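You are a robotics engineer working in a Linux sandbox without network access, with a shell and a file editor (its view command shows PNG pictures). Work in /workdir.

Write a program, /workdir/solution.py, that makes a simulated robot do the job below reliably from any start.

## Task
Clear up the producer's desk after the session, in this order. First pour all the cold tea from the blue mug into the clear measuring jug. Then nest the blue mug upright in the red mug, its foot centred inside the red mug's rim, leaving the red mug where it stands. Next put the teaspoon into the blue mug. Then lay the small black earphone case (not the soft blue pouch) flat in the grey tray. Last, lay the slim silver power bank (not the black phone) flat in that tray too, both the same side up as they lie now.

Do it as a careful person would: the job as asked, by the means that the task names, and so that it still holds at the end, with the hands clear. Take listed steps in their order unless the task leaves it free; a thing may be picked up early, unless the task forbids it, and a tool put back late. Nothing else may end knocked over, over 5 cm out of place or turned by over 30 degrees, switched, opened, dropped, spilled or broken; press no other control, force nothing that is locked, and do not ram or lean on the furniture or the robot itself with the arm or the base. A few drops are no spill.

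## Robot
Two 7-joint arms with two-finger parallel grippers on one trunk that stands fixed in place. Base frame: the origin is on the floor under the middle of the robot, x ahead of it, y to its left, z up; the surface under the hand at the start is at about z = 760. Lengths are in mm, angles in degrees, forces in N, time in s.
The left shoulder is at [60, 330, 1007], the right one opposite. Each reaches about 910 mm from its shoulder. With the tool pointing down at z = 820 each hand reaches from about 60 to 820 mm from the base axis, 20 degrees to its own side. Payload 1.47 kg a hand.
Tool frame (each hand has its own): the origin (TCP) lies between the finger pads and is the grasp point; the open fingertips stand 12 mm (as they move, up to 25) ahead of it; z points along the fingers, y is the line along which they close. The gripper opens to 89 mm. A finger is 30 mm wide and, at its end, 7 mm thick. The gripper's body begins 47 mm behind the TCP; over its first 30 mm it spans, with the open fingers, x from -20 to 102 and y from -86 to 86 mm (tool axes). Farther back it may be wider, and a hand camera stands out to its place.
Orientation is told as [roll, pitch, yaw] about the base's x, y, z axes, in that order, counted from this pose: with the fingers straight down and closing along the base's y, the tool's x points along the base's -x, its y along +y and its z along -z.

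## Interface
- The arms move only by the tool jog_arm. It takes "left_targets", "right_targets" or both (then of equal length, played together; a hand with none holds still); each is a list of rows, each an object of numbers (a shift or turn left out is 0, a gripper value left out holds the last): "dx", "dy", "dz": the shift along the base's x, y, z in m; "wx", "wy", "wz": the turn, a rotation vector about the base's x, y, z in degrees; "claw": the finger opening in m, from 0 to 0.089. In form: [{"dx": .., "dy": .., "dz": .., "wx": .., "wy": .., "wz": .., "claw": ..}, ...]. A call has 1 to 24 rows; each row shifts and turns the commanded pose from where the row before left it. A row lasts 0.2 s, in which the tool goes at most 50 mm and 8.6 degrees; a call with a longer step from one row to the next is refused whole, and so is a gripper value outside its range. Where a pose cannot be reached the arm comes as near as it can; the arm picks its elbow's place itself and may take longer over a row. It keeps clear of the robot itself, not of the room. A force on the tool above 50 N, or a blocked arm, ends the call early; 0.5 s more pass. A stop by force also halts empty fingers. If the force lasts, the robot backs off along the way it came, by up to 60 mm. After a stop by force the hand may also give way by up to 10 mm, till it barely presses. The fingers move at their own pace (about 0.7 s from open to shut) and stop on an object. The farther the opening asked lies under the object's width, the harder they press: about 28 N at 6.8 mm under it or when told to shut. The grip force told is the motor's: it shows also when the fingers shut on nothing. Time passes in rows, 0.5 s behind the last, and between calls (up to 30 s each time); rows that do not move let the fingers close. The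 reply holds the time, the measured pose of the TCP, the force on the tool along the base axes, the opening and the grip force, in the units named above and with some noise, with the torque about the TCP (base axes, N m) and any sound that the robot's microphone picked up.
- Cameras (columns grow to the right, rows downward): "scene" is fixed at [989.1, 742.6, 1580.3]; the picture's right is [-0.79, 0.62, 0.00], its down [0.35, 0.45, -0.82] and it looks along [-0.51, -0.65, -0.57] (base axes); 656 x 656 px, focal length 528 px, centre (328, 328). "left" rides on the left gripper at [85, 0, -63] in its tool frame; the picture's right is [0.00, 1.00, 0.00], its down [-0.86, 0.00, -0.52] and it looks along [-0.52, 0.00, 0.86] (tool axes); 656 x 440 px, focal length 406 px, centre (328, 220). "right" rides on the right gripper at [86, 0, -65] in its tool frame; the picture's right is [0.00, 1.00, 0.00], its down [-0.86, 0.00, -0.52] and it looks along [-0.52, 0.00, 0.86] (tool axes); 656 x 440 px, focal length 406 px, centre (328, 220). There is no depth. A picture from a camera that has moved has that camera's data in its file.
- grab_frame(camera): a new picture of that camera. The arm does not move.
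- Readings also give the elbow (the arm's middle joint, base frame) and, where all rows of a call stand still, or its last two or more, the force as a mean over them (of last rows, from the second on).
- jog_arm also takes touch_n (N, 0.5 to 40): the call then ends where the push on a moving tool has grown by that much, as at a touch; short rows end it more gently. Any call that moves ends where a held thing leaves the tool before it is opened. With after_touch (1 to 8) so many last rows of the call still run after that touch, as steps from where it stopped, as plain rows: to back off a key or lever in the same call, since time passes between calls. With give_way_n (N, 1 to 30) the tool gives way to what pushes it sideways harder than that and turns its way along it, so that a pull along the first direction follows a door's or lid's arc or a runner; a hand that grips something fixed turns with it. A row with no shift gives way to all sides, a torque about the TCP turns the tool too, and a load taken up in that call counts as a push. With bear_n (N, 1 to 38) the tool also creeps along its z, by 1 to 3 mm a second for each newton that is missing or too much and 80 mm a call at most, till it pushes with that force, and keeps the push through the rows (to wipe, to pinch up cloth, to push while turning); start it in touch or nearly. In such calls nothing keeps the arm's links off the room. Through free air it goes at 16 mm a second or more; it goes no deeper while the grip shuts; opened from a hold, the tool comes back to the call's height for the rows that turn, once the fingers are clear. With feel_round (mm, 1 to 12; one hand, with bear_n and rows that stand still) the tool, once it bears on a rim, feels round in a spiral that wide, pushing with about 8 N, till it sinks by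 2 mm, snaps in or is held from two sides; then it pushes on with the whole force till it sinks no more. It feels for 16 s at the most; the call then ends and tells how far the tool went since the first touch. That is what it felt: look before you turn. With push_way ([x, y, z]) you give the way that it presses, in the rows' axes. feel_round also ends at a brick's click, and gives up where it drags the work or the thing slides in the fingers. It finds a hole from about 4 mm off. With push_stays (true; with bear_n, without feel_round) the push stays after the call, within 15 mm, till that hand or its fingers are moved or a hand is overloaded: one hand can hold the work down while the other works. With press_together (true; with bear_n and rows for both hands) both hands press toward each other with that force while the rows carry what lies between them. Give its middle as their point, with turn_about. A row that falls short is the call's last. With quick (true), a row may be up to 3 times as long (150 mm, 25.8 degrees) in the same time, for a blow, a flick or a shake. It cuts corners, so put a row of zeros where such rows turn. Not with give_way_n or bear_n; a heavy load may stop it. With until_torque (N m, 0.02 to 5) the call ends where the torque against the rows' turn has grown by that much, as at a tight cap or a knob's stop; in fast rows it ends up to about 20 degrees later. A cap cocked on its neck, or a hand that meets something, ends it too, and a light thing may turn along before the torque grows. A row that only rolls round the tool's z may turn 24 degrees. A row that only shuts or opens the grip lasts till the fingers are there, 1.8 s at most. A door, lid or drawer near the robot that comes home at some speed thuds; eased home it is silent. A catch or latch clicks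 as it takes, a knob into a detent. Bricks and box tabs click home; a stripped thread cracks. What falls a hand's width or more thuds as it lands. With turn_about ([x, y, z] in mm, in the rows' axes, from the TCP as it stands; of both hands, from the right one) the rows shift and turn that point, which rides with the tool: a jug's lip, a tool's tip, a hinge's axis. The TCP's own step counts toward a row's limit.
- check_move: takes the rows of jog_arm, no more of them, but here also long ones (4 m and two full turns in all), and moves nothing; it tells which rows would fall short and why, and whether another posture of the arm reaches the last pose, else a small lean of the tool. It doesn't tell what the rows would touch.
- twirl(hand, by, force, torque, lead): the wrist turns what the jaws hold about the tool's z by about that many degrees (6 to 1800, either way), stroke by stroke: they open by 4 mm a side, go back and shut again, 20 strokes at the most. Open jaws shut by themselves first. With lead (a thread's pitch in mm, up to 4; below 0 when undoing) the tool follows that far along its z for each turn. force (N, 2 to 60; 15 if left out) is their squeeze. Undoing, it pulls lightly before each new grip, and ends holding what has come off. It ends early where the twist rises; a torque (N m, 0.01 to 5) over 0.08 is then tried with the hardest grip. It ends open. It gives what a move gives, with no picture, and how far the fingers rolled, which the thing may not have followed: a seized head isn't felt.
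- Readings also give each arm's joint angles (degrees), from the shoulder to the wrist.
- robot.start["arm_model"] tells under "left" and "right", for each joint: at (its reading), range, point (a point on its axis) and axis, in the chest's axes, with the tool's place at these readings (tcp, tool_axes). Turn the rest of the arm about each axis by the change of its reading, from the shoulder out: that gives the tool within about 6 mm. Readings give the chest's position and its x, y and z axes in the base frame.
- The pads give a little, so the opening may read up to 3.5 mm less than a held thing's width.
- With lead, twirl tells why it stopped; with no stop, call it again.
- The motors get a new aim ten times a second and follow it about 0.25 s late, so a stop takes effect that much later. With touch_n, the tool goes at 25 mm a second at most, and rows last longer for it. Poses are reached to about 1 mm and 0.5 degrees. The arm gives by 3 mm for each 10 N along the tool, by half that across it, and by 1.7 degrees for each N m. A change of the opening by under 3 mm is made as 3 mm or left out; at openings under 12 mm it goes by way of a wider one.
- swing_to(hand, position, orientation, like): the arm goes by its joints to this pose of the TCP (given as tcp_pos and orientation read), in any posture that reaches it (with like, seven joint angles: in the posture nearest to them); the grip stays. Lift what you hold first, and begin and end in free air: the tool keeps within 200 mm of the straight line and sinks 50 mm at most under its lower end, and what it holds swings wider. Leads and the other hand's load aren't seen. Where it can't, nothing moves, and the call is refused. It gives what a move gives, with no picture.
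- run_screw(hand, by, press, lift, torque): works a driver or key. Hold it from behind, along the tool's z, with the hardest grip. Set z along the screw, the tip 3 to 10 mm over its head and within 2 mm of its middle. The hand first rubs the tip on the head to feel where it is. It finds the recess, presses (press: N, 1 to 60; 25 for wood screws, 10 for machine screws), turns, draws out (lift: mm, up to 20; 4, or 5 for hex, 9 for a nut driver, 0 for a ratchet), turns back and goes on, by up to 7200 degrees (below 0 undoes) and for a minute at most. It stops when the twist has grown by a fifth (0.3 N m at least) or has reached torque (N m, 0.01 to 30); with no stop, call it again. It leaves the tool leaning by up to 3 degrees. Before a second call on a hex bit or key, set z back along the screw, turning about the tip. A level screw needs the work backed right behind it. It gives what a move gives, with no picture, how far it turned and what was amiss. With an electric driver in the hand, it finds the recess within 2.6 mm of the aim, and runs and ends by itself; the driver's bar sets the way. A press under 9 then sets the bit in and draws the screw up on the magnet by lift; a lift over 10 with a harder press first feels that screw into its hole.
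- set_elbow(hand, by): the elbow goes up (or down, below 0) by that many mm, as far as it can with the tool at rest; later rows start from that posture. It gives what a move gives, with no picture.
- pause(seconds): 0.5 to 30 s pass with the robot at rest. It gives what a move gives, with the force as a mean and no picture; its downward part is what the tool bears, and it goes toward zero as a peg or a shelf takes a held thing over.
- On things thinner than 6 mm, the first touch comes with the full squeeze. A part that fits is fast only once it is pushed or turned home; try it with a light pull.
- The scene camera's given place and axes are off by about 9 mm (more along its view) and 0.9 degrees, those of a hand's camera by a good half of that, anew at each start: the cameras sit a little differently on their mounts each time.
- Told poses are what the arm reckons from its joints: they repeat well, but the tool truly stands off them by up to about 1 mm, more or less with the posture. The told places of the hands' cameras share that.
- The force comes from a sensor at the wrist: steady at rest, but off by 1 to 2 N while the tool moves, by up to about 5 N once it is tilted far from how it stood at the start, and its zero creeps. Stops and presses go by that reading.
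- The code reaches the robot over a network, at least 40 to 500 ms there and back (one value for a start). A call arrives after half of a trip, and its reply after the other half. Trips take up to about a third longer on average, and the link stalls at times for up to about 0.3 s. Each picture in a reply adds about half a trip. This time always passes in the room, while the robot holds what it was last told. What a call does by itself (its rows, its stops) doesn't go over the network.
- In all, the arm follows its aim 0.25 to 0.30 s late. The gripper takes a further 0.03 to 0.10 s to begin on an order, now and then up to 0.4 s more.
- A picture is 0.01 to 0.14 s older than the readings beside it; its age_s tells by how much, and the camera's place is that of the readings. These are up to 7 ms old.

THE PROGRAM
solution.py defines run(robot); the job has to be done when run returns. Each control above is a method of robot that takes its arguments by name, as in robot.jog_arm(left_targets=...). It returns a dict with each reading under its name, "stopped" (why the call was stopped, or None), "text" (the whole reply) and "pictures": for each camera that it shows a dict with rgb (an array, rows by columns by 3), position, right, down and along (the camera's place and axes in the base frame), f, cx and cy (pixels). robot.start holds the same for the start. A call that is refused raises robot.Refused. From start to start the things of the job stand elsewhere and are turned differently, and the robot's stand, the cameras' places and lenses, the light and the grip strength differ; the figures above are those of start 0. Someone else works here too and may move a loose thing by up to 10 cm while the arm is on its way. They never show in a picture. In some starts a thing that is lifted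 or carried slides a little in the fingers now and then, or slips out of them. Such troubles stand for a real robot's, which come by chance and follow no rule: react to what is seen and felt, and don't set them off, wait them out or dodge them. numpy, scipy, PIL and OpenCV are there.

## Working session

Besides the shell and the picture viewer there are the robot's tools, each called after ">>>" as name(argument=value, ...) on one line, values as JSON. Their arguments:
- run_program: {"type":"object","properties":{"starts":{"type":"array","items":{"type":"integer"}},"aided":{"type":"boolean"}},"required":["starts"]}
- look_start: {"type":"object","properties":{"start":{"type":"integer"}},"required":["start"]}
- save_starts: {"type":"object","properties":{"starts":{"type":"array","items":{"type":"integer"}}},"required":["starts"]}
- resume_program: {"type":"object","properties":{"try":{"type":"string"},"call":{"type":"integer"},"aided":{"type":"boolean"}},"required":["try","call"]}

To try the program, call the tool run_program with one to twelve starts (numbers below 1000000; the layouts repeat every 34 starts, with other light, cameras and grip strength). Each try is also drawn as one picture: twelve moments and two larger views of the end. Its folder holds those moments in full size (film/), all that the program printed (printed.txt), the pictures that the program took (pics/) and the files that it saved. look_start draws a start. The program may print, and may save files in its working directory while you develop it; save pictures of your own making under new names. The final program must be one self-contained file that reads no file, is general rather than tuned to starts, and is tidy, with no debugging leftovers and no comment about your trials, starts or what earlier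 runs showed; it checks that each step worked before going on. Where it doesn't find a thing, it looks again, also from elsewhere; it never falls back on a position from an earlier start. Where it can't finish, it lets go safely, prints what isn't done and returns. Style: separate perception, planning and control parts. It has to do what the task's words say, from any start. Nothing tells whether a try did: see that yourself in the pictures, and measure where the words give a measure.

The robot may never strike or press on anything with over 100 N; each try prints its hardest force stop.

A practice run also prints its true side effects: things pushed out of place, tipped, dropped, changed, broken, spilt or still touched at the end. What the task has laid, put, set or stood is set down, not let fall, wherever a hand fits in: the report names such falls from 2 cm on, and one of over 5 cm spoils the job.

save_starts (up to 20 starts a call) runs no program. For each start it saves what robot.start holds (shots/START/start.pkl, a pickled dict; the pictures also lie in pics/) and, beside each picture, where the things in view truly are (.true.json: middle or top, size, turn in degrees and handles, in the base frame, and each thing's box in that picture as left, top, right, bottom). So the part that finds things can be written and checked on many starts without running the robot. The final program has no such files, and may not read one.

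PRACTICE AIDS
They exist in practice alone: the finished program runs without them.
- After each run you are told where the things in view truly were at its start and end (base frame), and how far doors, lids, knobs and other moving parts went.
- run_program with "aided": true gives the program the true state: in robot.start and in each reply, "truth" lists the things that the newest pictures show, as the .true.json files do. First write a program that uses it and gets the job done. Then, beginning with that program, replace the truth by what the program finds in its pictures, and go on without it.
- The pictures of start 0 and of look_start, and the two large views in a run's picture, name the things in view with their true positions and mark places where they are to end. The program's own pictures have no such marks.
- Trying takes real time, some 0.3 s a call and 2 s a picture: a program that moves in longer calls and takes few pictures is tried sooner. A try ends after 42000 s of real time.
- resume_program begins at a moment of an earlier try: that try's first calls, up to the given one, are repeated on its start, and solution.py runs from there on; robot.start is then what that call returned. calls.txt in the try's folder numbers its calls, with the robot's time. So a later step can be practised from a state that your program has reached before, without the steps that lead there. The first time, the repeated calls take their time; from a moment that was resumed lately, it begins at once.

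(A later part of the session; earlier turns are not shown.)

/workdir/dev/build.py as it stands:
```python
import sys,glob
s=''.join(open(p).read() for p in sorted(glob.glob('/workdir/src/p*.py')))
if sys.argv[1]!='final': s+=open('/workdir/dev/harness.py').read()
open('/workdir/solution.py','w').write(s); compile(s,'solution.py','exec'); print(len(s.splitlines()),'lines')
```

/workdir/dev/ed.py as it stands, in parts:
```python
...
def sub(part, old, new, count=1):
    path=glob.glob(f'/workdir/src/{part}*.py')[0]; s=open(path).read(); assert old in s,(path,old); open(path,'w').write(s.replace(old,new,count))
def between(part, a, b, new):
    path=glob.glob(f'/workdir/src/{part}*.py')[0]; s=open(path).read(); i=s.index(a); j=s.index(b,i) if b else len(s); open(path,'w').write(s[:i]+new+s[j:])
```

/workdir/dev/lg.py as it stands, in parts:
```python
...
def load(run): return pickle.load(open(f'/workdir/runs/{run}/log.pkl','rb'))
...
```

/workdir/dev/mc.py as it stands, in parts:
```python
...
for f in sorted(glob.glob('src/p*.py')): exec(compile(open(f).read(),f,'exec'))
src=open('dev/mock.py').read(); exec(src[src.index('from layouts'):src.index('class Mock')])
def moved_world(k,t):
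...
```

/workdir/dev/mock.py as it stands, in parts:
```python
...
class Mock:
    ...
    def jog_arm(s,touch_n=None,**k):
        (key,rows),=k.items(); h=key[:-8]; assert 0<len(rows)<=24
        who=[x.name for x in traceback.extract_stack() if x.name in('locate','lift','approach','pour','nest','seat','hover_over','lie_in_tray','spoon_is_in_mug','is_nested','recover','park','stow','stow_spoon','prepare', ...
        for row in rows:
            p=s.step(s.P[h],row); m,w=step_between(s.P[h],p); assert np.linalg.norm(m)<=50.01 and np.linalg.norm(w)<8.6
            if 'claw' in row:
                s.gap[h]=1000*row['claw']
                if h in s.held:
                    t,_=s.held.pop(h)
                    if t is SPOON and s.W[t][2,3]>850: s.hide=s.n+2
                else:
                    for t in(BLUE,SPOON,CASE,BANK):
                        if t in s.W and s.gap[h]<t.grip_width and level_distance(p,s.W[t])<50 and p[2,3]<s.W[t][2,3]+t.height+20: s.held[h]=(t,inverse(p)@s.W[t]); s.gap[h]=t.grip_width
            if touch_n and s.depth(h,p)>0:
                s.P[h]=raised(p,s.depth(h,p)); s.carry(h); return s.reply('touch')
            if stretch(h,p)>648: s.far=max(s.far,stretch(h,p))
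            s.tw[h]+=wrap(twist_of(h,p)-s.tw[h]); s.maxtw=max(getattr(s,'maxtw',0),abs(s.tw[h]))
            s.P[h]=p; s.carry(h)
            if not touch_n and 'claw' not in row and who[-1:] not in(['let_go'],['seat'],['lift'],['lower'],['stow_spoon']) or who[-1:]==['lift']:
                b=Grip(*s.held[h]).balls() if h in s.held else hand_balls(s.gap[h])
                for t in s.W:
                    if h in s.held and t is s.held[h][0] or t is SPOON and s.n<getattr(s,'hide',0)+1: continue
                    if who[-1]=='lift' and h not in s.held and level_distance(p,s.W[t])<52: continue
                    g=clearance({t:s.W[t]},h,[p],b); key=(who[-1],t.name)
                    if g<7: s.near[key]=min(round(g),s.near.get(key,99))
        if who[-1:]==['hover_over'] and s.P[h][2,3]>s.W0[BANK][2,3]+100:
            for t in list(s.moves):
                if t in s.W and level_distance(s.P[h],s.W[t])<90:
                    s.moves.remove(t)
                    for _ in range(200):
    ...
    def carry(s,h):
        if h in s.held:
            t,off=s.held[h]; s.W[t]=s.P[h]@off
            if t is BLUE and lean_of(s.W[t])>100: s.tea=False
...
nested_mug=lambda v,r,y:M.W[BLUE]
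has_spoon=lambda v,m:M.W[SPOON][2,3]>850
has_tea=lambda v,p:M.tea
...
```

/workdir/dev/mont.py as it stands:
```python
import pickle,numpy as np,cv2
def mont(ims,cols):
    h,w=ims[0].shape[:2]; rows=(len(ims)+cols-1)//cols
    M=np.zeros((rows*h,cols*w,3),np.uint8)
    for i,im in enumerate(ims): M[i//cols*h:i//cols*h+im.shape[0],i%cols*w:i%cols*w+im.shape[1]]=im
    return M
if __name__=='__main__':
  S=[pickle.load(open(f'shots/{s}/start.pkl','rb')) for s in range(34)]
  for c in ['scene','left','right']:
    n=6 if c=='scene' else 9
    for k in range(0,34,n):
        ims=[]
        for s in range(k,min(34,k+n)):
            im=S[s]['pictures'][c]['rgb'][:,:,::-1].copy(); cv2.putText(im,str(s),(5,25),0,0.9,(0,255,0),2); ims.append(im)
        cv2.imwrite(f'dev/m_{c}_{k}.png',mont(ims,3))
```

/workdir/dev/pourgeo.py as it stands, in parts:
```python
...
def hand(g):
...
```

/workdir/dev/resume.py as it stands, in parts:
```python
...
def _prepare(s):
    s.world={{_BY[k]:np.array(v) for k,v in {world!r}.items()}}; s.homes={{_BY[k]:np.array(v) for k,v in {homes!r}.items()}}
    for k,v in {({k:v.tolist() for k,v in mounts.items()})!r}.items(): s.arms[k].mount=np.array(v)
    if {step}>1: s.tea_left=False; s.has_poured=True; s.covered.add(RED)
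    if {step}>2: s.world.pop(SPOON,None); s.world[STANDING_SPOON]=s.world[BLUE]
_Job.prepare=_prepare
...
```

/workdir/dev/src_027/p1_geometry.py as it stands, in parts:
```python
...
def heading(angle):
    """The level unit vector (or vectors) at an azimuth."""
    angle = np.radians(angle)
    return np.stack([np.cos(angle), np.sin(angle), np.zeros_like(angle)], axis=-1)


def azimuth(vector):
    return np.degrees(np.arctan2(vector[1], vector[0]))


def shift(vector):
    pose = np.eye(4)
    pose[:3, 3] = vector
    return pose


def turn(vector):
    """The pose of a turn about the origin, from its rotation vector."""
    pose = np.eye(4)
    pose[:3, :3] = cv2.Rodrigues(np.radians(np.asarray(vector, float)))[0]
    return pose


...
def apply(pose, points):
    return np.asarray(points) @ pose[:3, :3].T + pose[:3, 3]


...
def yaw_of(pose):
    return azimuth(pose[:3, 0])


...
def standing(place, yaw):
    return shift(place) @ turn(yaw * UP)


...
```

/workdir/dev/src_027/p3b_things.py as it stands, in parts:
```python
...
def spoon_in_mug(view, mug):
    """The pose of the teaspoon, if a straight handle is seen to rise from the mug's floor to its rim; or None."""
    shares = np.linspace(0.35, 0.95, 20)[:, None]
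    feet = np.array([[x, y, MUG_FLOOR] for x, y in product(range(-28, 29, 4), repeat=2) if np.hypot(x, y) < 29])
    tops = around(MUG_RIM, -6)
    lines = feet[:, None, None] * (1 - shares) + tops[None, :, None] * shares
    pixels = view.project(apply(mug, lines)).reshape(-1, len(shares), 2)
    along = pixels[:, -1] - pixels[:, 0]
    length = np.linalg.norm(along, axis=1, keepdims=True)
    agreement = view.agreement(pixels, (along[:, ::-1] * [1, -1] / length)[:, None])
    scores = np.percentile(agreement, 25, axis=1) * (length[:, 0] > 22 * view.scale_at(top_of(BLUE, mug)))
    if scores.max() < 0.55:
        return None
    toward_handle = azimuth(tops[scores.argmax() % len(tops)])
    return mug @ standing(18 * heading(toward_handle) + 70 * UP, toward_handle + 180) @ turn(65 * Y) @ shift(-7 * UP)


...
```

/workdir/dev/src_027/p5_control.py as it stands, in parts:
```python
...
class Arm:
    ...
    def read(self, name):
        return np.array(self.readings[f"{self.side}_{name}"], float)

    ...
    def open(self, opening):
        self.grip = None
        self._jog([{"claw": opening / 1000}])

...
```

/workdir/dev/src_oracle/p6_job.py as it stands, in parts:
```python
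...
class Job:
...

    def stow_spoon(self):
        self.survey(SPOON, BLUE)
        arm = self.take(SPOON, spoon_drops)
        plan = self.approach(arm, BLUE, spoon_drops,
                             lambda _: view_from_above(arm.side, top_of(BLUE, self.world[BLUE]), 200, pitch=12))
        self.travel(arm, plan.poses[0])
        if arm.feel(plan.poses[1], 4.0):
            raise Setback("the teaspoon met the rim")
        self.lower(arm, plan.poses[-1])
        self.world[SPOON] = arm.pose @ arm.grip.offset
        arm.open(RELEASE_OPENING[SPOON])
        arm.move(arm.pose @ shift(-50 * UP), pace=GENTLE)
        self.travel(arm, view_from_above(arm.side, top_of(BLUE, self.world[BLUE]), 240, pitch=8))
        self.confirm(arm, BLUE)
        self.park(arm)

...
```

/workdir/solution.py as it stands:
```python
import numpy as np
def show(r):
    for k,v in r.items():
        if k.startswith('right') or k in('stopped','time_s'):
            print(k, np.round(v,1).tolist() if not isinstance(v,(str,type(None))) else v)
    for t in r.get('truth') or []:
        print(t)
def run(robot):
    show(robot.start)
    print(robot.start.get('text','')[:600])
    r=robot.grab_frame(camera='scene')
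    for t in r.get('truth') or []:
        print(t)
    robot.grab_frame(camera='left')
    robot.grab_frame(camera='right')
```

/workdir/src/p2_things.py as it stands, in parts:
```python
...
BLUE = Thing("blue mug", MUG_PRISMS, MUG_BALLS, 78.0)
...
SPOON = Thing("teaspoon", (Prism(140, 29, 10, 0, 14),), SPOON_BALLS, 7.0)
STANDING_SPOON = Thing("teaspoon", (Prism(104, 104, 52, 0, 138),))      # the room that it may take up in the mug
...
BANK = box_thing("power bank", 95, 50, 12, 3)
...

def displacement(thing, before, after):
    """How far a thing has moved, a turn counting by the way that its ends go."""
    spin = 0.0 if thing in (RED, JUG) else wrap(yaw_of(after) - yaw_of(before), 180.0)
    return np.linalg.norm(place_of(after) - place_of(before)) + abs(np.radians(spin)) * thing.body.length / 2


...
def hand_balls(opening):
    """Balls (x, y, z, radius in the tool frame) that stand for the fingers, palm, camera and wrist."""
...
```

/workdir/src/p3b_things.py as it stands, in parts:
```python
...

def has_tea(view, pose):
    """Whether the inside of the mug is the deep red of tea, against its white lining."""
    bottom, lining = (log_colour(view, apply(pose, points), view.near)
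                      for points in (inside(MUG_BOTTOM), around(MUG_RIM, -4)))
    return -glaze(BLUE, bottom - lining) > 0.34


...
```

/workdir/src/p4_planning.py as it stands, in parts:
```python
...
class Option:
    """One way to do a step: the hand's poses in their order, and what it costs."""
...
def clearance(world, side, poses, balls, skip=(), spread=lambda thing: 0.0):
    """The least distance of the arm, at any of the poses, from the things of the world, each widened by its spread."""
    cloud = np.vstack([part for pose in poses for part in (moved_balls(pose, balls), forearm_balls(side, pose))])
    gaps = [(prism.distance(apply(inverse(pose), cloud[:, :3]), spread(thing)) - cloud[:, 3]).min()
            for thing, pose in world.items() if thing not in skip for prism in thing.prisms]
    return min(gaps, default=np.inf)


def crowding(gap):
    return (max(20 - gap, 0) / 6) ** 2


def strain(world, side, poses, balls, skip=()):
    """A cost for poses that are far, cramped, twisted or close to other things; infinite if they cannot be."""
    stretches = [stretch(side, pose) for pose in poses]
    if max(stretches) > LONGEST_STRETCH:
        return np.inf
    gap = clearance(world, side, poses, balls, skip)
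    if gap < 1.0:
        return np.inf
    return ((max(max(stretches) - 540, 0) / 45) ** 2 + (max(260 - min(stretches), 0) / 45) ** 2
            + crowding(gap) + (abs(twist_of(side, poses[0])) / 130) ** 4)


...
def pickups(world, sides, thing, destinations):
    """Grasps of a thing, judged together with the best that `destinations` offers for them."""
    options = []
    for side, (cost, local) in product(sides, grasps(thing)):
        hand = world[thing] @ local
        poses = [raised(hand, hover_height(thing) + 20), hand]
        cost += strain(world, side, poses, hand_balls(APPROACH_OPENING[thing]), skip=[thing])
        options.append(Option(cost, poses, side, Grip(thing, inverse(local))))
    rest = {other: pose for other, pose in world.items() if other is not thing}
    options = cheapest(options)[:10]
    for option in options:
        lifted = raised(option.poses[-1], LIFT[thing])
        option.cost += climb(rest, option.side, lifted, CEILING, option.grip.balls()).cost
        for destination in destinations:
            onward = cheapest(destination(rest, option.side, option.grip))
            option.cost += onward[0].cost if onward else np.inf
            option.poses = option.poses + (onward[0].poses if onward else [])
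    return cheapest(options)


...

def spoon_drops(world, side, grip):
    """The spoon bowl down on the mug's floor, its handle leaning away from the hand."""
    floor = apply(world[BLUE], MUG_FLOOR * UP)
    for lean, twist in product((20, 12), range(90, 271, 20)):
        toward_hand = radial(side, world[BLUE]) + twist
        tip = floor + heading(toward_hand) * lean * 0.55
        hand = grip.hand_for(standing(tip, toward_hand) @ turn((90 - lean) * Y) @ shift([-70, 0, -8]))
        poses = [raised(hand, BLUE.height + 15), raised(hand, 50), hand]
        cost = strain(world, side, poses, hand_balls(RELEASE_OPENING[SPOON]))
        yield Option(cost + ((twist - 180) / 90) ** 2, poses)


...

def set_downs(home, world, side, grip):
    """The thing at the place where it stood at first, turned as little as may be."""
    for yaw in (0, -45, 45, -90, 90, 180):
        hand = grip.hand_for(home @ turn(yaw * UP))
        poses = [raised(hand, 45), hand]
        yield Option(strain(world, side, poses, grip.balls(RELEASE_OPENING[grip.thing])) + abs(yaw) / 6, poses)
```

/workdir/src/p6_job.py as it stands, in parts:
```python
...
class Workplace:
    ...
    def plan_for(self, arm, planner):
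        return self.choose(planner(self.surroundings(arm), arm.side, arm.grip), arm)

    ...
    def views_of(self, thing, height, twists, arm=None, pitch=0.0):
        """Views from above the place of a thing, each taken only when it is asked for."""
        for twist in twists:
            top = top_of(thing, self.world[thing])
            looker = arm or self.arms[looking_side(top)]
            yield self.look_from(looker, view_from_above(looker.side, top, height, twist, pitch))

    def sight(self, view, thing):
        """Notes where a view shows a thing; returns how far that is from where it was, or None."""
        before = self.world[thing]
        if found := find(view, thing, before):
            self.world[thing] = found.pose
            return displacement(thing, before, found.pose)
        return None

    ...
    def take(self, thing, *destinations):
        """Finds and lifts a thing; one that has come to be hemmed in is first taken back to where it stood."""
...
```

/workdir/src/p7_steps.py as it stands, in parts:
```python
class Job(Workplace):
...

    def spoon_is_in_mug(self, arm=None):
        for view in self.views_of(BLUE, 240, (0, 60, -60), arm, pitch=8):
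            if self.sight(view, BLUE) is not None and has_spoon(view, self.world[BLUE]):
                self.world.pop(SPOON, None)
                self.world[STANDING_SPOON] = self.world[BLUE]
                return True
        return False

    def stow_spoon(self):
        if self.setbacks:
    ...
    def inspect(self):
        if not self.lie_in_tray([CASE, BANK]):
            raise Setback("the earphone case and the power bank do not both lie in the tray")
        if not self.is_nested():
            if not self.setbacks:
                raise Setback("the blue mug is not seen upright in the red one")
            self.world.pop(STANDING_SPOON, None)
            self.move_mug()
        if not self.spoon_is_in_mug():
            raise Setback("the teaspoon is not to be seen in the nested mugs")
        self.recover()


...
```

```bash
cd /workdir; export OMP_NUM_THREADS=1; cp dev/src_027/p2_things.py dev/src_027/p3b_things.py dev/src_027/p6_job.py src/; cat > dev/t.py <<'EOF'
exec(open('dev/ed.py').read())
sub('p2','''def displacement(''','''def leaning_spoon(mug, toward_handle):
    """The pose of the teaspoon as it stands in a mug and leans on the rim toward an azimuth."""
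    middle = apply(mug, 70 * UP) + 18 * heading(toward_handle)
    return standing(middle, toward_handle + 180) @ turn(65 * Y) @ shift(-7 * UP)


def displacement(''')
between('p3b','    toward_handle = azimuth(tops','\n\ndef has_tea','''    return leaning_spoon(mug, yaw_of(mug) + azimuth(tops[scores.argmax() % len(tops)]))
''')
between('p7','    def spoon_is_in_mug','    def stow_spoon','''    def spoon_is_in_mug(self, arm=None):
        for view in self.views_of(BLUE, 240, (0, 60, -60), arm, pitch=8):
            if self.sight(view, BLUE) is not None and (spoon := spoon_in_mug(view, self.world[BLUE])) is not None:
                self.world[SPOON] = spoon
                self.covered.add(SPOON)
                return True
        return False

''')
sub('p7','self.world.pop(STANDING_SPOON, None)','self.world.pop(SPOON, None)     # it rides along in the mug')
sub('p7','''        arm = self.take(SPOON, spoon_drops)
        above, halfway, inside_mug = self.plan_for(arm, spoon_drops).poses
''','''        drops = partial(spoon_drops, pickups(self.world, SHOULDERS, BANK, [tray_slots])[:1])
        arm = self.take(SPOON, drops)
        above, halfway, inside_mug = self.plan_for(arm, drops).poses
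''')
sub('p4','''def strain(''','''def forearm_crowding(world, side, hand):
    """A cost for a forearm that passes near things; it wants more room than the hand, as its place is less sure."""
    return crowding(clearance(world, side, [hand], np.zeros((0, 4))) / 3)


def strain(''')
sub('p4','''        cost += strain(world, side, poses, hand_balls(APPROACH_OPENING[thing]), skip=[thing])
''','''        cost += strain(world, side, poses, hand_balls(APPROACH_OPENING[thing]), skip=[thing])
        if np.isfinite(cost):
            cost += forearm_crowding(world, side, hand)
''')
sub('p4','''def spoon_drops(world, side, grip):
    """The spoon bowl down on the mug's floor, its handle leaning away from the hand."""''','''def spoon_drops(later_pickups, world, side, grip):
    """The spoon bowl down on the mug's floor, its handle leaning away from the hand and out of the arm's later way."""''')
sub('p4','''        yield Option(cost + ((twist - 180) / 90) ** 2, poses)''','''        left_there = {SPOON: leaning_spoon(world[BLUE], toward_hand + 180)}
        cost += sum(forearm_crowding(left_there, pickup.side, pickup.poses[1]) for pickup in later_pickups)
        yield Option(cost + ((twist - 180) / 90) ** 2, poses)''')
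sub('p4','poses)\n\n\n\ndef set_downs','poses)\n\n\ndef set_downs')
s=open('dev/mock.py').read().replace("has_spoon=lambda v,m:M.W[SPOON][2,3]>850","spoon_in_mug=lambda v,m:M.W[SPOON] if M.W[SPOON][2,3]>850 else None")
s=s.replace("if t is SPOON and s.W[t][2,3]>850: s.hide=s.n+2","if t is SPOON and s.W[t][2,3]>850: s.hide=s.n+2; s.W[t]=leaning_spoon(s.W[BLUE],azimuth(-s.W[t][:3,0]))")
s=s.replace("            s.P[h]=p; s.carry(h)\n","            s.P[h]=p; s.carry(h)\n            for t in s.W:\n                g=clearance({t:s.W[t]},h,[p],np.zeros((0,4)))\n                if g<25: s.near['arm',who[-1],t.name[-5:]]=min(round(g),s.near.get(('arm',who[-1],t.name[-5:]),99))\n")
open('dev/mock.py','w').write(s)
s=open('dev/resume.py').read().replace("if {step}>2: s.world.pop(SPOON,None); s.world[STANDING_SPOON]=s.world[BLUE]","if {step}>2: s.covered.add(SPOON)"); open('dev/resume.py','w').write(s)
EOF
python dev/t.py; (python dev/mock.py 0 17 v > dev/o0.txt 2>&1 &) ; python dev/mock.py 17 34 v > dev/o1.txt 2>&1; sleep 20; cat dev/o0.txt dev/o1.txt | grep -v '^> e case' | cut -c1-150 | awk '/^>/{printf "%s %s %s %s %s| ",$(NF>0?2:1),$3,$4,$5,$6; next}{print}' | sed 's/calls.*tw 1[0-9]*//'
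```

```text
ue mug r c1.3 tilt40| aspoon r c7.8 tilt15 tw80| r bank l c0.6 tilt0| 0  {} [] 
ue mug r c1.2 tilt40| aspoon r c7.7 tilt15 tw-19| r bank l c2.7 tilt30| 1  {} [] 
ue mug r c1.4 tilt40| aspoon r c9.7 tilt15 tw-8| r bank l c5.6 tilt30| 2  {} [] 
ue mug r c1.6 tilt40| aspoon r c7.7 tilt15 tw44| r bank r c0.6 tilt0| 3  {} [] 
ue mug r c1.5 tilt40| aspoon r c7.7 tilt15 tw51| r bank l c2.1 tilt15| 4  {} [] 
ue mug r c1.2 tilt40| aspoon l c7.8 tilt15 tw-79| r bank l c2.0 tilt30| 5  {} [] 
ue mug r c1.6 tilt40| aspoon r c7.7 tilt15 tw0| r bank l c0.5 tilt0| 6  {} [] 
ue mug r c1.5 tilt40| aspoon r c7.7 tilt15 tw-38| r bank l c2.2 tilt22| 7  {} [] 
ue mug r c1.0 tilt40| aspoon r c7.7 tilt15 tw48| r bank r c1.3 tilt22| 8  {} [] 
ue mug r c2.2 tilt40| aspoon r c7.8 tilt15 tw-70| r bank l c0.8 tilt15| 9  {} [] 
ue mug r c1.8 tilt40| aspoon r c7.7 tilt15 tw-14| r bank l c3.9 tilt15| 10  {} [] 
ue mug r c1.4 tilt40| aspoon r c11.7 tilt15 tw-43| r bank l c4.8 tilt30| 11  {} [] 
ue mug r c1.2 tilt40| aspoon l c8.0 tilt15 tw-96| r bank l c3.4 tilt15| 12  {} [] 
ue mug r c4.4 tilt40| aspoon r c10.5 tilt15 tw-12| r bank r c2.0 tilt30| 13  {} [] 
ue mug r c3.7 tilt40| aspoon l c8.6 tilt15 tw-118| r bank r c4.4 tilt9| 14  {} [] 
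ue mug r c2.0 tilt40| aspoon r c9.0 tilt15 tw67| r bank r c2.3 tilt15| 15  {} [] 
ue mug r c1.0 tilt40| aspoon r c9.0 tilt15 tw91| r bank l c0.6 tilt8| 16  {} [] 
ue mug r c1.4 tilt40| aspoon r c8.6 tilt15 tw127| r bank l c6.8 tilt15| 17  {} [] 
ue mug r c4.9 tilt40| aspoon l c9.3 tilt15 tw-146| r bank r c3.3 tilt30| 18  {} [] 
ue mug r c1.0 tilt40| aspoon r c8.1 tilt15 tw102| r bank r c7.9 tilt30| 19  {} [] 
ue mug r c1.1 tilt40| aspoon r c14.4 tilt15 tw104| r bank r c11.5 tilt9| 20  {('arm', 'lift', 'spoon'): 17, ('arm', 'lift', 'e mug'): 18} [] 
ue mug r c3.1 tilt40| aspoon r c7.7 tilt15 tw-15| r bank r c0.5 tilt0| 21  {} [] 
ue mug r c2.4 tilt40| aspoon r c10.3 tilt15 tw-103| r bank r c0.5 tilt8| 22  {} [] 
ue mug r c1.4 tilt40| aspoon r c9.7 tilt15 tw106| r bank l c1.0 tilt22| 23  {} [] 
ue mug r c3.1 tilt40| aspoon l c10.0 tilt15 tw-119| r bank r c0.7 tilt15| 24  {} [] 
ue mug r c1.8 tilt40| aspoon r c8.3 tilt15 tw-114| r bank l c1.8 tilt30| 25  {} [] 
ue mug r c1.9 tilt40| aspoon r c7.7 tilt15 tw46| r bank l c3.2 tilt15| 26  {} [] 
ue mug r c3.0 tilt40| aspoon r c7.8 tilt15 tw-77| r bank l c0.5 tilt0| 27  {} [] 
ue mug r c3.1 tilt40| aspoon r c7.9 tilt15 tw77| r bank l c4.6 tilt9| 28  {} [] 
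ue mug r c1.4 tilt40| aspoon r c19.8 tilt15 tw-13| r bank r c7.0 tilt3| 29  {} [] 
ue mug r c1.2 tilt40| aspoon l c7.7 tilt15 tw-37| r bank l c1.1 tilt22| 30  {} [] 
ue mug r c1.0 tilt40| aspoon r c7.8 tilt15 tw79| r bank r c6.0 tilt0| 31  {('lift', 'tray'): 6} [] 
ue mug r c4.7 tilt40| aspoon r c7.7 tilt15 tw54| r bank l c0.5 tilt0| 32  {} [] 
ue mug r c3.0 tilt40| aspoon r c10.5 tilt15 tw168| r bank r c1.9 tilt30| 33  {} [] 
```

```bash
cd /workdir; export OMP_NUM_THREADS=1; (python dev/mock.py 34 72 > dev/o0.txt 2>&1 &) ; python dev/mock.py 72 110 > dev/o1.txt 2>&1; sleep 25; cat dev/o0.txt dev/o1.txt | cut -c1-260
```

```text
36 calls 258 9s far 0 tw 118 {('lift', 'teaspoon'): 1} [] 
38 calls 259 10s far 0 tw 102 {('lift', 'tray'): 7} [] 
40 calls 298 11s far 0 tw 102 {} ['Setback: no way is in reach'] 
58 calls 263 10s far 0 tw 154 {('lift', 'tray'): 1} [] 
60 calls 262 9s far 0 tw 119 {('lift', 'red mug'): 5} [] 
72 calls 259 10s far 0 tw 102 {('lift', 'tray'): 5} [] 
88 calls 257 10s far 0 tw 117 {('arm', 'lift', 'spoon'): 14} [] 
89 calls 292 12s far 0 tw 117 {} ['Setback: no way is in reach'] 
99 calls 257 10s far 0 tw 117 {('hover_over', 'blue mug'): 5, ('hover_over', 'red mug'): 5, ('lift', 'blue mug'): 5, ('lift', 'red mug'): 5, ('lift', 'tray'): 2} [] 
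```

```bash
cd /workdir; python dev/build.py dev; python dev/lint.py
```

```text
1992 lines
used once: ['__post_init__', '__getattr__']
long: [1908, 1929, 1934, 1935, 1944, 1947, 1948, 1949, 1952, 1955, 1966, 1969, 1974, 1987, 1992]
true_poses ['tl']
_found ['view', 'before']
tell ['view']
attempt ['s']
['import pickle, time as _time, traceback', 'LOG = []; STATE = dict(truth=[], calls=0, known={}, err={})', 'def true_poses(truth):', '    for t in truth or []:', "        T = true_poses(r.get('truth')); K = STATE['known']", "        STATE['truth'] = r.get('truth'); STATE['T'] = T", "        pickle.dump(LOG, open('log.pkl', 'wb')); print('  steps', STATE.get('steps'), 'tilts', [STATE['known'][t][1] for t in (BLUE, RED, CASE, BANK) if t in STATE['known']], 'short', STATE.get('short'), 'cpu %.0f' % (_time.process_time() - t0))"]
```

>>> run_program(starts=[128,126,122,114], aided=true)

```text
start 128: the program ran to its end; ended at 451 s after 306 calls; force stops 0; side effects: none; picture: runs/037_start128/film.png
truly, at the start (base frame, mm): mug middle [450.0, -168.0, 807.0], turned -90.0 degrees; measuring jug middle [450.0, -356.0, 832.0], turned -115.0 degrees; mug middle [568.0, -141.0, 807.0], turned 86.0 degrees; teaspoon middle [323.0, -81.0, 767.0], turned -88.0 degrees; earphone case middle [333.0, 511.0, 809.0], turned -108.0 degrees; drive tray top [430.0, 130.0, 763.0], turned -90.0 degrees; slim power bank middle [684.0, 37.0, 766.0], turned 144.0 degrees; drive tray middle [430.0, 130.0, 772.0], turned -90.0 degrees
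truly, at the end (base frame, mm): mug middle [554.0, -174.0, 899.0], turned -131.0 degrees; measuring jug middle [450.0, -356.0, 832.0], turned -115.0 degrees; mug middle [567.0, -142.0, 807.0], turned 88.0 degrees; teaspoon middle [582.0, -173.0, 921.0], turned 147.0 degrees; earphone case middle [430.0, 69.0, 779.0], turned -179.0 degrees; drive tray top [430.0, 130.0, 763.0], turned -90.0 degrees; slim power bank middle [430.0, 176.0, 770.0], turned 0.0 degrees; right light bar middle [862.0, -392.0, 1091.0], turned -90.0 degrees; mobile phone middle [425.0, 319.0, 764.0], turned -93.0 degrees; microphone preamp pad switch middle [776.0, -533.0, 878.0], turned to -7.0 degrees (shut -7.0, open 7.0)
truly, parts that move: right light bar power key slides from 0 (shut) to 3 (open) mm: -0 at the start, -0 to -0 on the way, -0 at the end; microphone preamp gain knob turns from 0 (shut) to 270 (open) degrees: -0 at the start, -0 to -0 on the way, -0 at the end; microphone preamp low cut selector turns from 0 (shut) to 120 (open) degrees: -0 at the start, -0 to -0 on the way, -0 at the end; microphone preamp pad switch turns from -7 (shut) to 7 (open) degrees: -7 at the start, -7 to -7 on the way, -7 at the end; headphone amplifier singer level knob turns from 0 (shut) to 270 (open) degrees: -0 at the start, -0 to -0 on the way, -0 at the end; headphone amplifier drums level knob turns from 0 (shut) to 270 (open) degrees: -0 at the start, -0 to -0 on the way, -0 at the end; headphone amplifier guest level knob turns from 0 (shut) to 270 (open) degrees: -0 at the start, -0 to -0 on the way, -0 at the end
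  TRUTH moved teaspoon [323. -81. 760.] -> [315. -27. 760.] tilt 0 call 169 jog_arm
  TRUTH moved teaspoon [315. -27. 760.] -> [313.  -8. 760.] tilt 0 call 170 jog_arm
  miss teaspoon 172 hover_over
Setback: the teaspoon is not where it was expected
  off power bank 5.4 merit 0.88 183 locate
The desk is cleared.
  steps [68, 159, 216, 250, 295, 306] tilts [1, 0, 0, 0] short None cpu 38

start 126: the program ran to its end; ended at 611 s after 329 calls; force stops 0; side effects: none; picture: runs/037_start126/film.png
truly, at the start (base frame, mm): mug middle [455.0, -275.0, 807.0], turned -72.0 degrees; measuring jug middle [747.0, -387.0, 832.0], turned -98.0 degrees; mug middle [750.0, -106.0, 807.0], turned 97.0 degrees; teaspoon middle [402.0, -161.0, 767.0], turned 4.0 degrees; earphone case middle [350.0, 445.0, 809.0], turned -149.0 degrees; drive tray top [480.0, 30.0, 763.0], turned -90.0 degrees; slim power bank middle [642.0, -21.0, 766.0], turned 88.0 degrees
truly, at the end (base frame, mm): mug middle [740.0, -138.0, 898.0], turned -130.0 degrees; measuring jug middle [747.0, -387.0, 832.0], turned -98.0 degrees; mug middle [750.0, -106.0, 807.0], turned 97.0 degrees; teaspoon middle [771.0, -134.0, 923.0], turned 153.0 degrees; earphone case middle [480.0, -31.0, 779.0], turned -180.0 degrees; drive tray top [480.0, 30.0, 763.0], turned -90.0 degrees; slim power bank middle [480.0, 75.0, 770.0], turned -180.0 degrees; soft pouch middle [487.0, 526.0, 809.0]; right light bar middle [912.0, -492.0, 1091.0], turned -90.0 degrees; padded laptop sleeve middle [465.0, 497.0, 777.0], turned -89.0 degrees
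truly, parts that move: microphone preamp gain knob turns from 0 (shut) to 270 (open) degrees: -0 at the start, -0 to -0 on the way, -0 at the end; headphone amplifier singer level knob turns from 0 (shut) to 270 (open) degrees: -0 at the start, -0 to -0 on the way, -0 at the end; headphone amplifier drums level knob turns from 0 (shut) to 270 (open) degrees: -0 at the start, -0 to -0 on the way, -0 at the end; microphone preamp low cut selector turns from 0 (shut) to 120 (open) degrees: -0 at the start, -0 to -0 on the way, -0 at the end; microphone preamp pad switch turns from -7 (shut) to 7 (open) degrees: -7 at the start, -7 to -7 on the way, -7 at the end; headphone amplifier guest level knob turns from 0 (shut) to 270 (open) degrees: -0 at the start, -0 to -0 on the way, -0 at the end; left light bar power key slides from 0 (shut) to 3 (open) mm: -0 at the start, -0 to -0 on the way, -0 at the end; keyboard tray slides from 0 (shut) to 170 (open) mm: 0 at the start, 0 to 0 on the way, 0 at the end
Setback: the fingers missed the power bank
Setback: the fingers missed the power bank
The desk is cleared.
  steps [70, 146, 189, 219, 319, 329] tilts [2, 0, 0, 0] short None cpu 38

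start 122: the program ran to its end; ended at 492 s after 265 calls; force stops 0; side effects: none; picture: runs/037_start122/film.png
truly, at the start (base frame, mm): mug middle [570.0, -381.0, 807.0], turned 101.0 degrees; measuring jug middle [762.0, -397.0, 832.0], turned -5.0 degrees; mug middle [696.0, -271.0, 807.0], turned 1.0 degrees; teaspoon middle [414.0, -355.0, 767.0], turned -76.0 degrees; earphone case middle [439.0, 314.0, 809.0], turned 22.0 degrees; drive tray top [530.0, -70.0, 763.0], turned -90.0 degrees; slim power bank middle [777.0, -154.0, 766.0], turned -29.0 degrees
truly, at the end (base frame, mm): mug middle [660.0, -268.0, 899.0], turned 170.0 degrees; measuring jug middle [762.0, -397.0, 832.0], turned -5.0 degrees; mug middle [696.0, -271.0, 807.0], turned 1.0 degrees; teaspoon middle [686.0, -288.0, 921.0], turned 115.0 degrees; earphone case middle [528.0, -20.0, 779.0], turned 1.0 degrees; drive tray top [530.0, -70.0, 763.0], turned -90.0 degrees; slim power bank middle [530.0, -124.0, 770.0], turned 0.0 degrees; soft pouch middle [537.0, 426.0, 809.0]; padded laptop sleeve middle [515.0, 397.0, 777.0], turned -89.0 degrees
truly, parts that move: microphone preamp gain knob turns from 0 (shut) to 270 (open) degrees: -0 at the start, -0 to -0 on the way, -0 at the end; headphone amplifier singer level knob turns from 0 (shut) to 270 (open) degrees: -0 at the start, -0 to -0 on the way, -0 at the end; headphone amplifier drums level knob turns from 0 (shut) to 270 (open) degrees: -0 at the start, -0 to -0 on the way, -0 at the end; headphone amplifier guest level knob turns from 0 (shut) to 270 (open) degrees: -0 at the start, -0 to -0 on the way, -0 at the end; left light bar power key slides from 0 (shut) to 3 (open) mm: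 -0 at the start, -0 to -0 on the way, -0 at the end
The desk is cleared.
  steps [75, 153, 188, 219, 253, 265] tilts [1, 0, 0, 0] short None cpu 35

start 114: the program ran to its end; ended at 573 s after 406 calls; force stops 0; side effects: none; picture: runs/037_start114/film.png
truly, at the start (base frame, mm): mug middle [418.0, -295.0, 807.0], turned 123.0 degrees; measuring jug middle [740.0, -444.0, 832.0], turned 7.0 degrees; mug middle [618.0, -109.0, 807.0], turned -108.0 degrees; teaspoon middle [380.0, -133.0, 767.0], turned 25.0 degrees; earphone case middle [444.0, 458.0, 809.0], turned -150.0 degrees; drive tray top [480.0, 80.0, 763.0], turned -90.0 degrees; slim power bank middle [693.0, 52.0, 766.0], turned 146.0 degrees; drive tray middle [480.0, 80.0, 772.0], turned -90.0 degrees
truly, at the end (base frame, mm): mug middle [610.0, -104.0, 898.0], turned -138.0 degrees; measuring jug middle [740.0, -444.0, 832.0], turned 7.0 degrees; mug middle [618.0, -109.0, 807.0], turned -108.0 degrees; teaspoon middle [625.0, -100.0, 916.0], turned 109.0 degrees; earphone case middle [481.0, 19.0, 779.0], turned -179.0 degrees; drive tray top [480.0, 80.0, 763.0], turned -90.0 degrees; slim power bank middle [482.0, 125.0, 770.0], turned 0.0 degrees; soft pouch middle [487.0, 576.0, 809.0]; mobile phone middle [475.0, 269.0, 764.0], turned -93.0 degrees; padded laptop sleeve middle [465.0, 547.0, 777.0], turned -89.0 degrees
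truly, parts that move: headphone amplifier singer level knob turns from 0 (shut) to 270 (open) degrees: -0 at the start, -0 to -0 on the way, -0 at the end; headphone amplifier drums level knob turns from 0 (shut) to 270 (open) degrees: -0 at the start, -0 to -0 on the way, -0 at the end; headphone amplifier guest level knob turns from 0 (shut) to 270 (open) degrees: -0 at the start, -0 to -0 on the way, -0 at the end; microphone preamp gain knob turns from 0 (shut) to 270 (open) degrees: -0 at the start, -0 to -0 on the way, -0 at the end; microphone preamp low cut selector turns from 0 (shut) to 120 (open) degrees: -0 at the start, -0 to -0 on the way, -0 at the end; microphone preamp pad switch turns from -7 (shut) to 7 (open) degrees: -7 at the start, -7 to -7 on the way, -7 at the end; wide screen power key slides from 0 (shut) to 3 (open) mm: -0 at the start, -0 to -0 on the way, -0 at the end; right light bar power key slides from 0 (shut) to 3 (open) mm: -0 at the start, -0 to -0 on the way, -0 at the end
  lean nested 4.3 true 5 140
  lean nested 4.4 true 5 143
  lean nested 4.2 true 5 147
Setback: the blue mug does not stand upright in the red one
  lean nested 1.8 true 2 220
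  lean nested 3.6 true 4 339
  lean nested 3.5 true 4 344
  lean nested 3.6 true 4 352
Setback: the blue mug is not seen upright in the red one
  lean nested 3.6 true 4 364
  lean nested 3.4 true 4 368
  lean nested 3.6 true 4 373
Setback: the fingers met something above the blue mug
  lean nested 3.3 true 4 399
  lean nested 3.3 true 4 402
The desk is cleared.
  steps [69, 220, 261, 295, 332, 406] tilts [4, 0, 0, 0] short None cpu 40
```

```bash
cd /workdir; python - <<'EOF'
import sys; sys.path.insert(0,'dev')
from lg import *
def tr(run,a,b):
    last=None
    for e in load(run):
        if not a<=e['n']<=b or e['name']=='check_move': continue
        r=e['r']; M=[t for t in r.get('truth') or [] if t['name']=='mug']
        out=[]
        for t in M:
            c=np.array(t['centre']); y=np.radians(t['yaw']); ax=c[:2]-19*np.array([np.cos(y),np.sin(y)])
            out.append((ax.round(1).tolist(),c[2],t['yaw'],t['tilt'],t['foot_top_z']))
        k=e['kw']; h='left' if 'left_targets' in k or k.get('hand')=='left' else 'right'
        if out!=last: print(e['n'],e['name'][:3],'/'.join(e['stack'][-2:]),h[0],r.get(h+'_tcp_pos'),r.get(h+'_mean force',r.get(h+'_contact_force')),r.get(h+'_finger_gap'),out[:2])
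        last=out
tr('037_start114',118,150); print(); tr('037_start114',185,406)
EOF
```

```text
118 gra move_mug/nest r None None None [([625.4, -91.3], np.float64(922.0), -156.0, 0, [874.0, 970.0]), ([623.9, -90.9], np.float64(807.0), -108.0, 0, [760.0, 855.0])]
119 jog nest/seat r [614.2, -87.9, 924.9] [0.4, 0.1, -2.5] 76.8 [([623.4, -84.3], np.float64(907.0), -156.0, 0, [859.0, 955.0]), ([623.9, -90.9], np.float64(807.0), -108.0, 0, [760.0, 855.0])]
120 pau nest/seat r [614.4, -87.8, 924.3] [0.43, 0.1, -2.39] 76.8 [([623.4, -84.3], np.float64(906.0), -156.0, 0, [858.0, 954.0]), ([623.9, -90.9], np.float64(807.0), -108.0, 0, [760.0, 855.0])]
121 jog nest/seat r [614.2, -88.3, 920.3] [0.1, 0.1, -1.4] 76.8 [([623.4, -84.3], np.float64(903.0), -156.0, 0, [855.0, 950.0]), ([623.9, -90.9], np.float64(807.0), -108.0, 0, [760.0, 855.0])]
122 pau nest/seat r [614.5, -88.3, 920.3] [0.34, 0.07, -2.15] 76.8 [([623.4, -84.3], np.float64(903.0), -156.0, 0, [855.0, 951.0]), ([623.9, -90.9], np.float64(807.0), -108.0, 0, [760.0, 855.0])]
123 jog nest/seat r [614.1, -87.8, 925.0] [0.4, -0.1, -2.4] 76.8 [([623.5, -84.6], np.float64(907.0), -157.0, 0, [859.0, 955.0]), ([623.9, -90.9], np.float64(807.0), -108.0, 0, [760.0, 855.0])]
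124 jog nest/seat r [616.8, -94.6, 924.2] [0.4, 0.5, -2.5] 76.8 [([625.4, -90.3], np.float64(906.0), -156.0, 0, [858.0, 954.0]), ([623.9, -90.9], np.float64(807.0), -108.0, 0, [760.0, 855.0])]
125 jog nest/seat r [617.9, -95.6, 924.1] [0.4, 0.2, -2.4] 76.8 [([627.4, -91.3], np.float64(906.0), -156.0, 0, [858.0, 954.0]), ([623.9, -90.9], np.float64(807.0), -108.0, 0, [760.0, 855.0])]
126 pau nest/seat r [618.1, -96.0, 924.2] [0.42, 0.17, -2.52] 76.8 [([627.4, -92.3], np.float64(907.0), -156.0, 0, [859.0, 955.0]), ([623.9, -90.9], np.float64(807.0), -108.0, 0, [760.0, 855.0])]
127 jog nest/seat r [617.5, -95.6, 917.2] [-0.6, 0.2, -1.8] 76.8 [([626.5, -91.6], np.float64(899.0), -157.0, 0, [851.0, 947.0]), ([624.9, -90.9], np.float64(808.0), -108.0, 1, [760.0, 856.0])]
128 pau nest/seat r [617.4, -95.4, 917.7] [-0.44, 0.17, -1.73] 76.8 [([626.4, -91.3], np.float64(900.0), -156.0, 1, [852.0, 948.0]), ([624.9, -90.9], np.float64(808.0), -108.0, 0, [760.0, 856.0])]
129 jog nest/seat r [618.1, -96.2, 923.5] [0.3, -0.1, -2.5] 76.8 [([627.5, -92.6], np.float64(906.0), -157.0, 1, [857.0, 954.0]), ([623.9, -90.9], np.float64(807.0), -108.0, 0, [760.0, 855.0])]
130 jog nest/seat r [616.4, -95.2, 924.9] [0.3, 0.1, -2.4] 76.8 [([625.5, -91.6], np.float64(907.0), -157.0, 0, [859.0, 955.0]), ([623.9, -90.9], np.float64(807.0), -108.0, 0, [760.0, 855.0])]
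132 jog nest/seat r [616.3, -95.2, 916.6] [0.4, 0.1, -2.3] 76.8 [([625.5, -91.6], np.float64(899.0), -157.0, 0, [851.0, 947.0]), ([623.9, -90.9], np.float64(807.0), -108.0, 0, [760.0, 855.0])]
136 jog move_mug/nest r [616.8, -95.4, 916.8] [0.4, 0.09, -0.22] 88.4 [([624.5, -92.6], np.float64(897.0), -157.0, 5, [845.0, 950.0]), ([623.9, -90.9], np.float64(807.0), -108.0, 0, [760.0, 855.0])]

185 pau move_mug/nest r [616.0, -95.7, 939.5] [0.22, 0.05, -2.71] 79.2 [([626.3, -90.5], np.float64(921.0), -139.0, 1, [872.0, 969.0]), ([623.9, -90.9], np.float64(807.0), -108.0, 0, [760.0, 855.0])]
187 jog nest/seat r [612.9, -87.9, 926.7] [0.3, 0.1, -2.7] 79.2 [([622.3, -83.5], np.float64(908.0), -139.0, 1, [859.0, 956.0]), ([623.9, -90.9], np.float64(807.0), -108.0, 0, [760.0, 855.0])]
188 jog nest/seat r [614.0, -88.6, 925.3] [0.2, 0.0, -2.8] 79.2 [([623.3, -83.5], np.float64(907.0), -139.0, 1, [858.0, 955.0]), ([623.9, -90.9], np.float64(807.0), -108.0, 0, [760.0, 855.0])]
190 jog nest/seat r [613.5, -88.4, 921.4] [-0.1, 0.0, -2.2] 78.9 [([623.3, -83.5], np.float64(903.0), -139.0, 0, [855.0, 950.0]), ([623.9, -90.9], np.float64(807.0), -108.0, 0, [760.0, 855.0])]
191 pau nest/seat r [613.9, -88.3, 921.4] [0.11, -0.02, -2.68] 78.9 [([623.3, -83.5], np.float64(903.0), -139.0, 0, [855.0, 951.0]), ([623.9, -90.9], np.float64(807.0), -108.0, 0, [760.0, 855.0])]
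192 jog nest/seat r [613.6, -88.5, 926.1] [0.1, -0.1, -2.9] 78.9 [([623.3, -83.5], np.float64(907.0), -139.0, 0, [860.0, 955.0]), ([623.9, -90.9], np.float64(807.0), -108.0, 0, [760.0, 855.0])]
193 jog nest/seat r [615.8, -95.3, 925.7] [0.0, 0.1, -2.8] 78.9 [([625.3, -90.5], np.float64(907.0), -139.0, 0, [859.0, 954.0]), ([623.9, -90.9], np.float64(807.0), -108.0, 0, [760.0, 855.0])]
195 jog nest/seat r [615.7, -95.7, 917.7] [-0.8, -0.3, -2.2] 78.9 [([625.3, -91.5], np.float64(899.0), -139.0, 0, [851.0, 947.0]), ([623.9, -90.9], np.float64(808.0), -108.0, 0, [760.0, 855.0])]
196 pau nest/seat r [616.0, -95.7, 918.1] [-0.68, -0.42, -2.37] 78.9 [([625.3, -91.5], np.float64(900.0), -139.0, 0, [852.0, 948.0]), ([623.9, -90.9], np.float64(808.0), -108.0, 0, [760.0, 855.0])]
197 jog nest/seat r [616.2, -95.6, 925.6] [0.2, 0.1, -3.0] 78.9 [([626.3, -90.5], np.float64(907.0), -139.0, 0, [859.0, 955.0]), ([623.9, -90.9], np.float64(807.0), -108.0, 0, [760.0, 855.0])]
198 jog nest/seat r [615.7, -96.2, 925.6] [0.4, -0.2, -2.9] 78.9 [([625.3, -91.5], np.float64(907.0), -139.0, 0, [859.0, 955.0]), ([623.9, -90.9], np.float64(807.0), -108.0, 0, [760.0, 855.0])]
199 pau nest/seat r [615.2, -96.4, 926.4] [0.19, -0.1, -2.92] 78.9 [([625.3, -91.5], np.float64(908.0), -139.0, 0, [860.0, 955.0]), ([623.9, -90.9], np.float64(807.0), -108.0, 0, [760.0, 855.0])]
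200 jog nest/seat r [615.2, -95.8, 917.7] [-0.3, 0.4, -2.6] 78.9 [([625.3, -91.5], np.float64(899.0), -139.0, 0, [851.0, 947.0]), ([623.9, -90.9], np.float64(807.0), -108.0, 0, [760.0, 855.0])]
201 pau nest/seat r [614.9, -96.1, 917.9] [0.06, 0.41, -2.32] 78.9 [([625.3, -91.5], np.float64(899.0), -139.0, 0, [851.0, 947.0]), ([623.9, -90.9], np.float64(808.0), -108.0, 0, [760.0, 855.0])]
202 jog nest/seat r [615.1, -96.6, 925.4] [0.0, 0.0, -3.1] 78.9 [([625.3, -92.5], np.float64(907.0), -139.0, 0, [859.0, 955.0]), ([623.9, -90.9], np.float64(807.0), -108.0, 0, [760.0, 855.0])]
203 jog nest/seat r [615.5, -95.4, 925.9] [0.1, -0.4, -2.8] 78.9 [([625.3, -91.5], np.float64(907.0), -139.0, 1, [859.0, 956.0]), ([623.9, -90.9], np.float64(807.0), -108.0, 0, [760.0, 855.0])]
204 pau nest/seat r [615.1, -94.8, 926.0] [0.18, -0.08, -2.93] 78.9 [([625.3, -90.5], np.float64(907.0), -139.0, 1, [859.0, 956.0]), ([623.9, -90.9], np.float64(807.0), -108.0, 0, [760.0, 855.0])]
205 jog nest/seat r [615.4, -95.3, 917.8] [-0.7, -0.5, -2.3] 78.9 [([625.3, -90.5], np.float64(899.0), -139.0, 1, [851.0, 947.0]), ([623.9, -90.9], np.float64(808.0), -108.0, 0, [760.0, 855.0])]
206 pau nest/seat r [615.7, -95.3, 918.1] [-0.42, -0.48, -2.52] 78.9 [([625.3, -90.5], np.float64(900.0), -139.0, 1, [852.0, 948.0]), ([623.9, -90.9], np.float64(807.0), -108.0, 0, [760.0, 855.0])]
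207 jog nest/seat r [615.7, -95.2, 926.1] [0.3, 0.0, -3.0] 78.9 [([625.3, -90.5], np.float64(907.0), -139.0, 1, [859.0, 956.0]), ([623.9, -90.9], np.float64(807.0), -108.0, 0, [760.0, 855.0])]
208 jog nest/seat r [613.6, -96.0, 924.9] [0.2, 0.2, -3.0] 78.9 [([623.3, -91.5], np.float64(906.0), -139.0, 0, [859.0, 954.0]), ([623.9, -90.9], np.float64(807.0), -108.0, 0, [760.0, 855.0])]
209 jog nest/seat r [614.6, -95.9, 926.3] [0.2, -0.2, -3.0] 78.9 [([624.3, -91.5], np.float64(907.0), -139.0, 1, [859.0, 956.0]), ([623.9, -90.9], np.float64(807.0), -108.0, 0, [760.0, 855.0])]
210 pau nest/seat r [614.6, -95.4, 926.6] [0.13, 0.0, -3.01] 78.9 [([624.3, -90.5], np.float64(908.0), -139.0, 1, [859.0, 956.0]), ([623.9, -90.9], np.float64(807.0), -108.0, 0, [760.0, 855.0])]
211 jog nest/seat r [614.6, -95.6, 917.5] [-0.3, 0.1, -2.4] 78.9 [([624.3, -91.5], np.float64(899.0), -139.0, 1, [851.0, 947.0]), ([623.9, -90.9], np.float64(807.0), -108.0, 0, [760.0, 855.0])]
212 pau nest/seat r [614.9, -95.6, 917.7] [0.08, 0.05, -2.81] 78.9 [([625.3, -91.5], np.float64(899.0), -139.0, 1, [851.0, 947.0]), ([623.9, -90.9], np.float64(807.0), -108.0, 0, [760.0, 855.0])]
215 jog move_mug/nest r [614.9, -95.5, 917.9] [0.11, -0.03, -0.32] 88.7 [([624.3, -91.5], np.float64(898.0), -139.0, 2, [848.0, 949.0]), ([623.9, -90.9], np.float64(807.0), -108.0, 0, [760.0, 855.0])]
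254 jog stow_spoon/lower l [622.2, -85.2, 952.3] [-1.1, 0.7, -0.1] 8.0 [([624.3, -91.5], np.float64(898.0), -139.0, 2, [848.0, 948.0]), ([623.9, -90.9], np.float64(807.0), -108.0, 0, [760.0, 855.0])]
255 jog stow_spoon l [621.8, -84.0, 952.3] [-1.35, 0.71, -0.26] 21.6 [([624.3, -91.5], np.float64(899.0), -139.0, 2, [849.0, 948.0]), ([623.9, -90.9], np.float64(807.0), -108.0, 0, [760.0, 855.0])]
256 jog stow_spoon l [604.8, -43.4, 975.3] [-1.5, 0.5, -0.6] 21.6 [([624.1, -91.3], np.float64(899.0), -138.0, 4, [847.0, 950.0]), ([623.9, -90.9], np.float64(807.0), -108.0, 0, [760.0, 855.0])]
388 jog take/lift r [617.9, -97.7, 933.2] [-0.6, -0.3, -0.2] 88.7 [([624.1, -91.3], np.float64(898.0), -138.0, 4, [847.0, 950.0]), ([623.9, -90.9], np.float64(807.0), -108.0, 0, [760.0, 855.0])]
```

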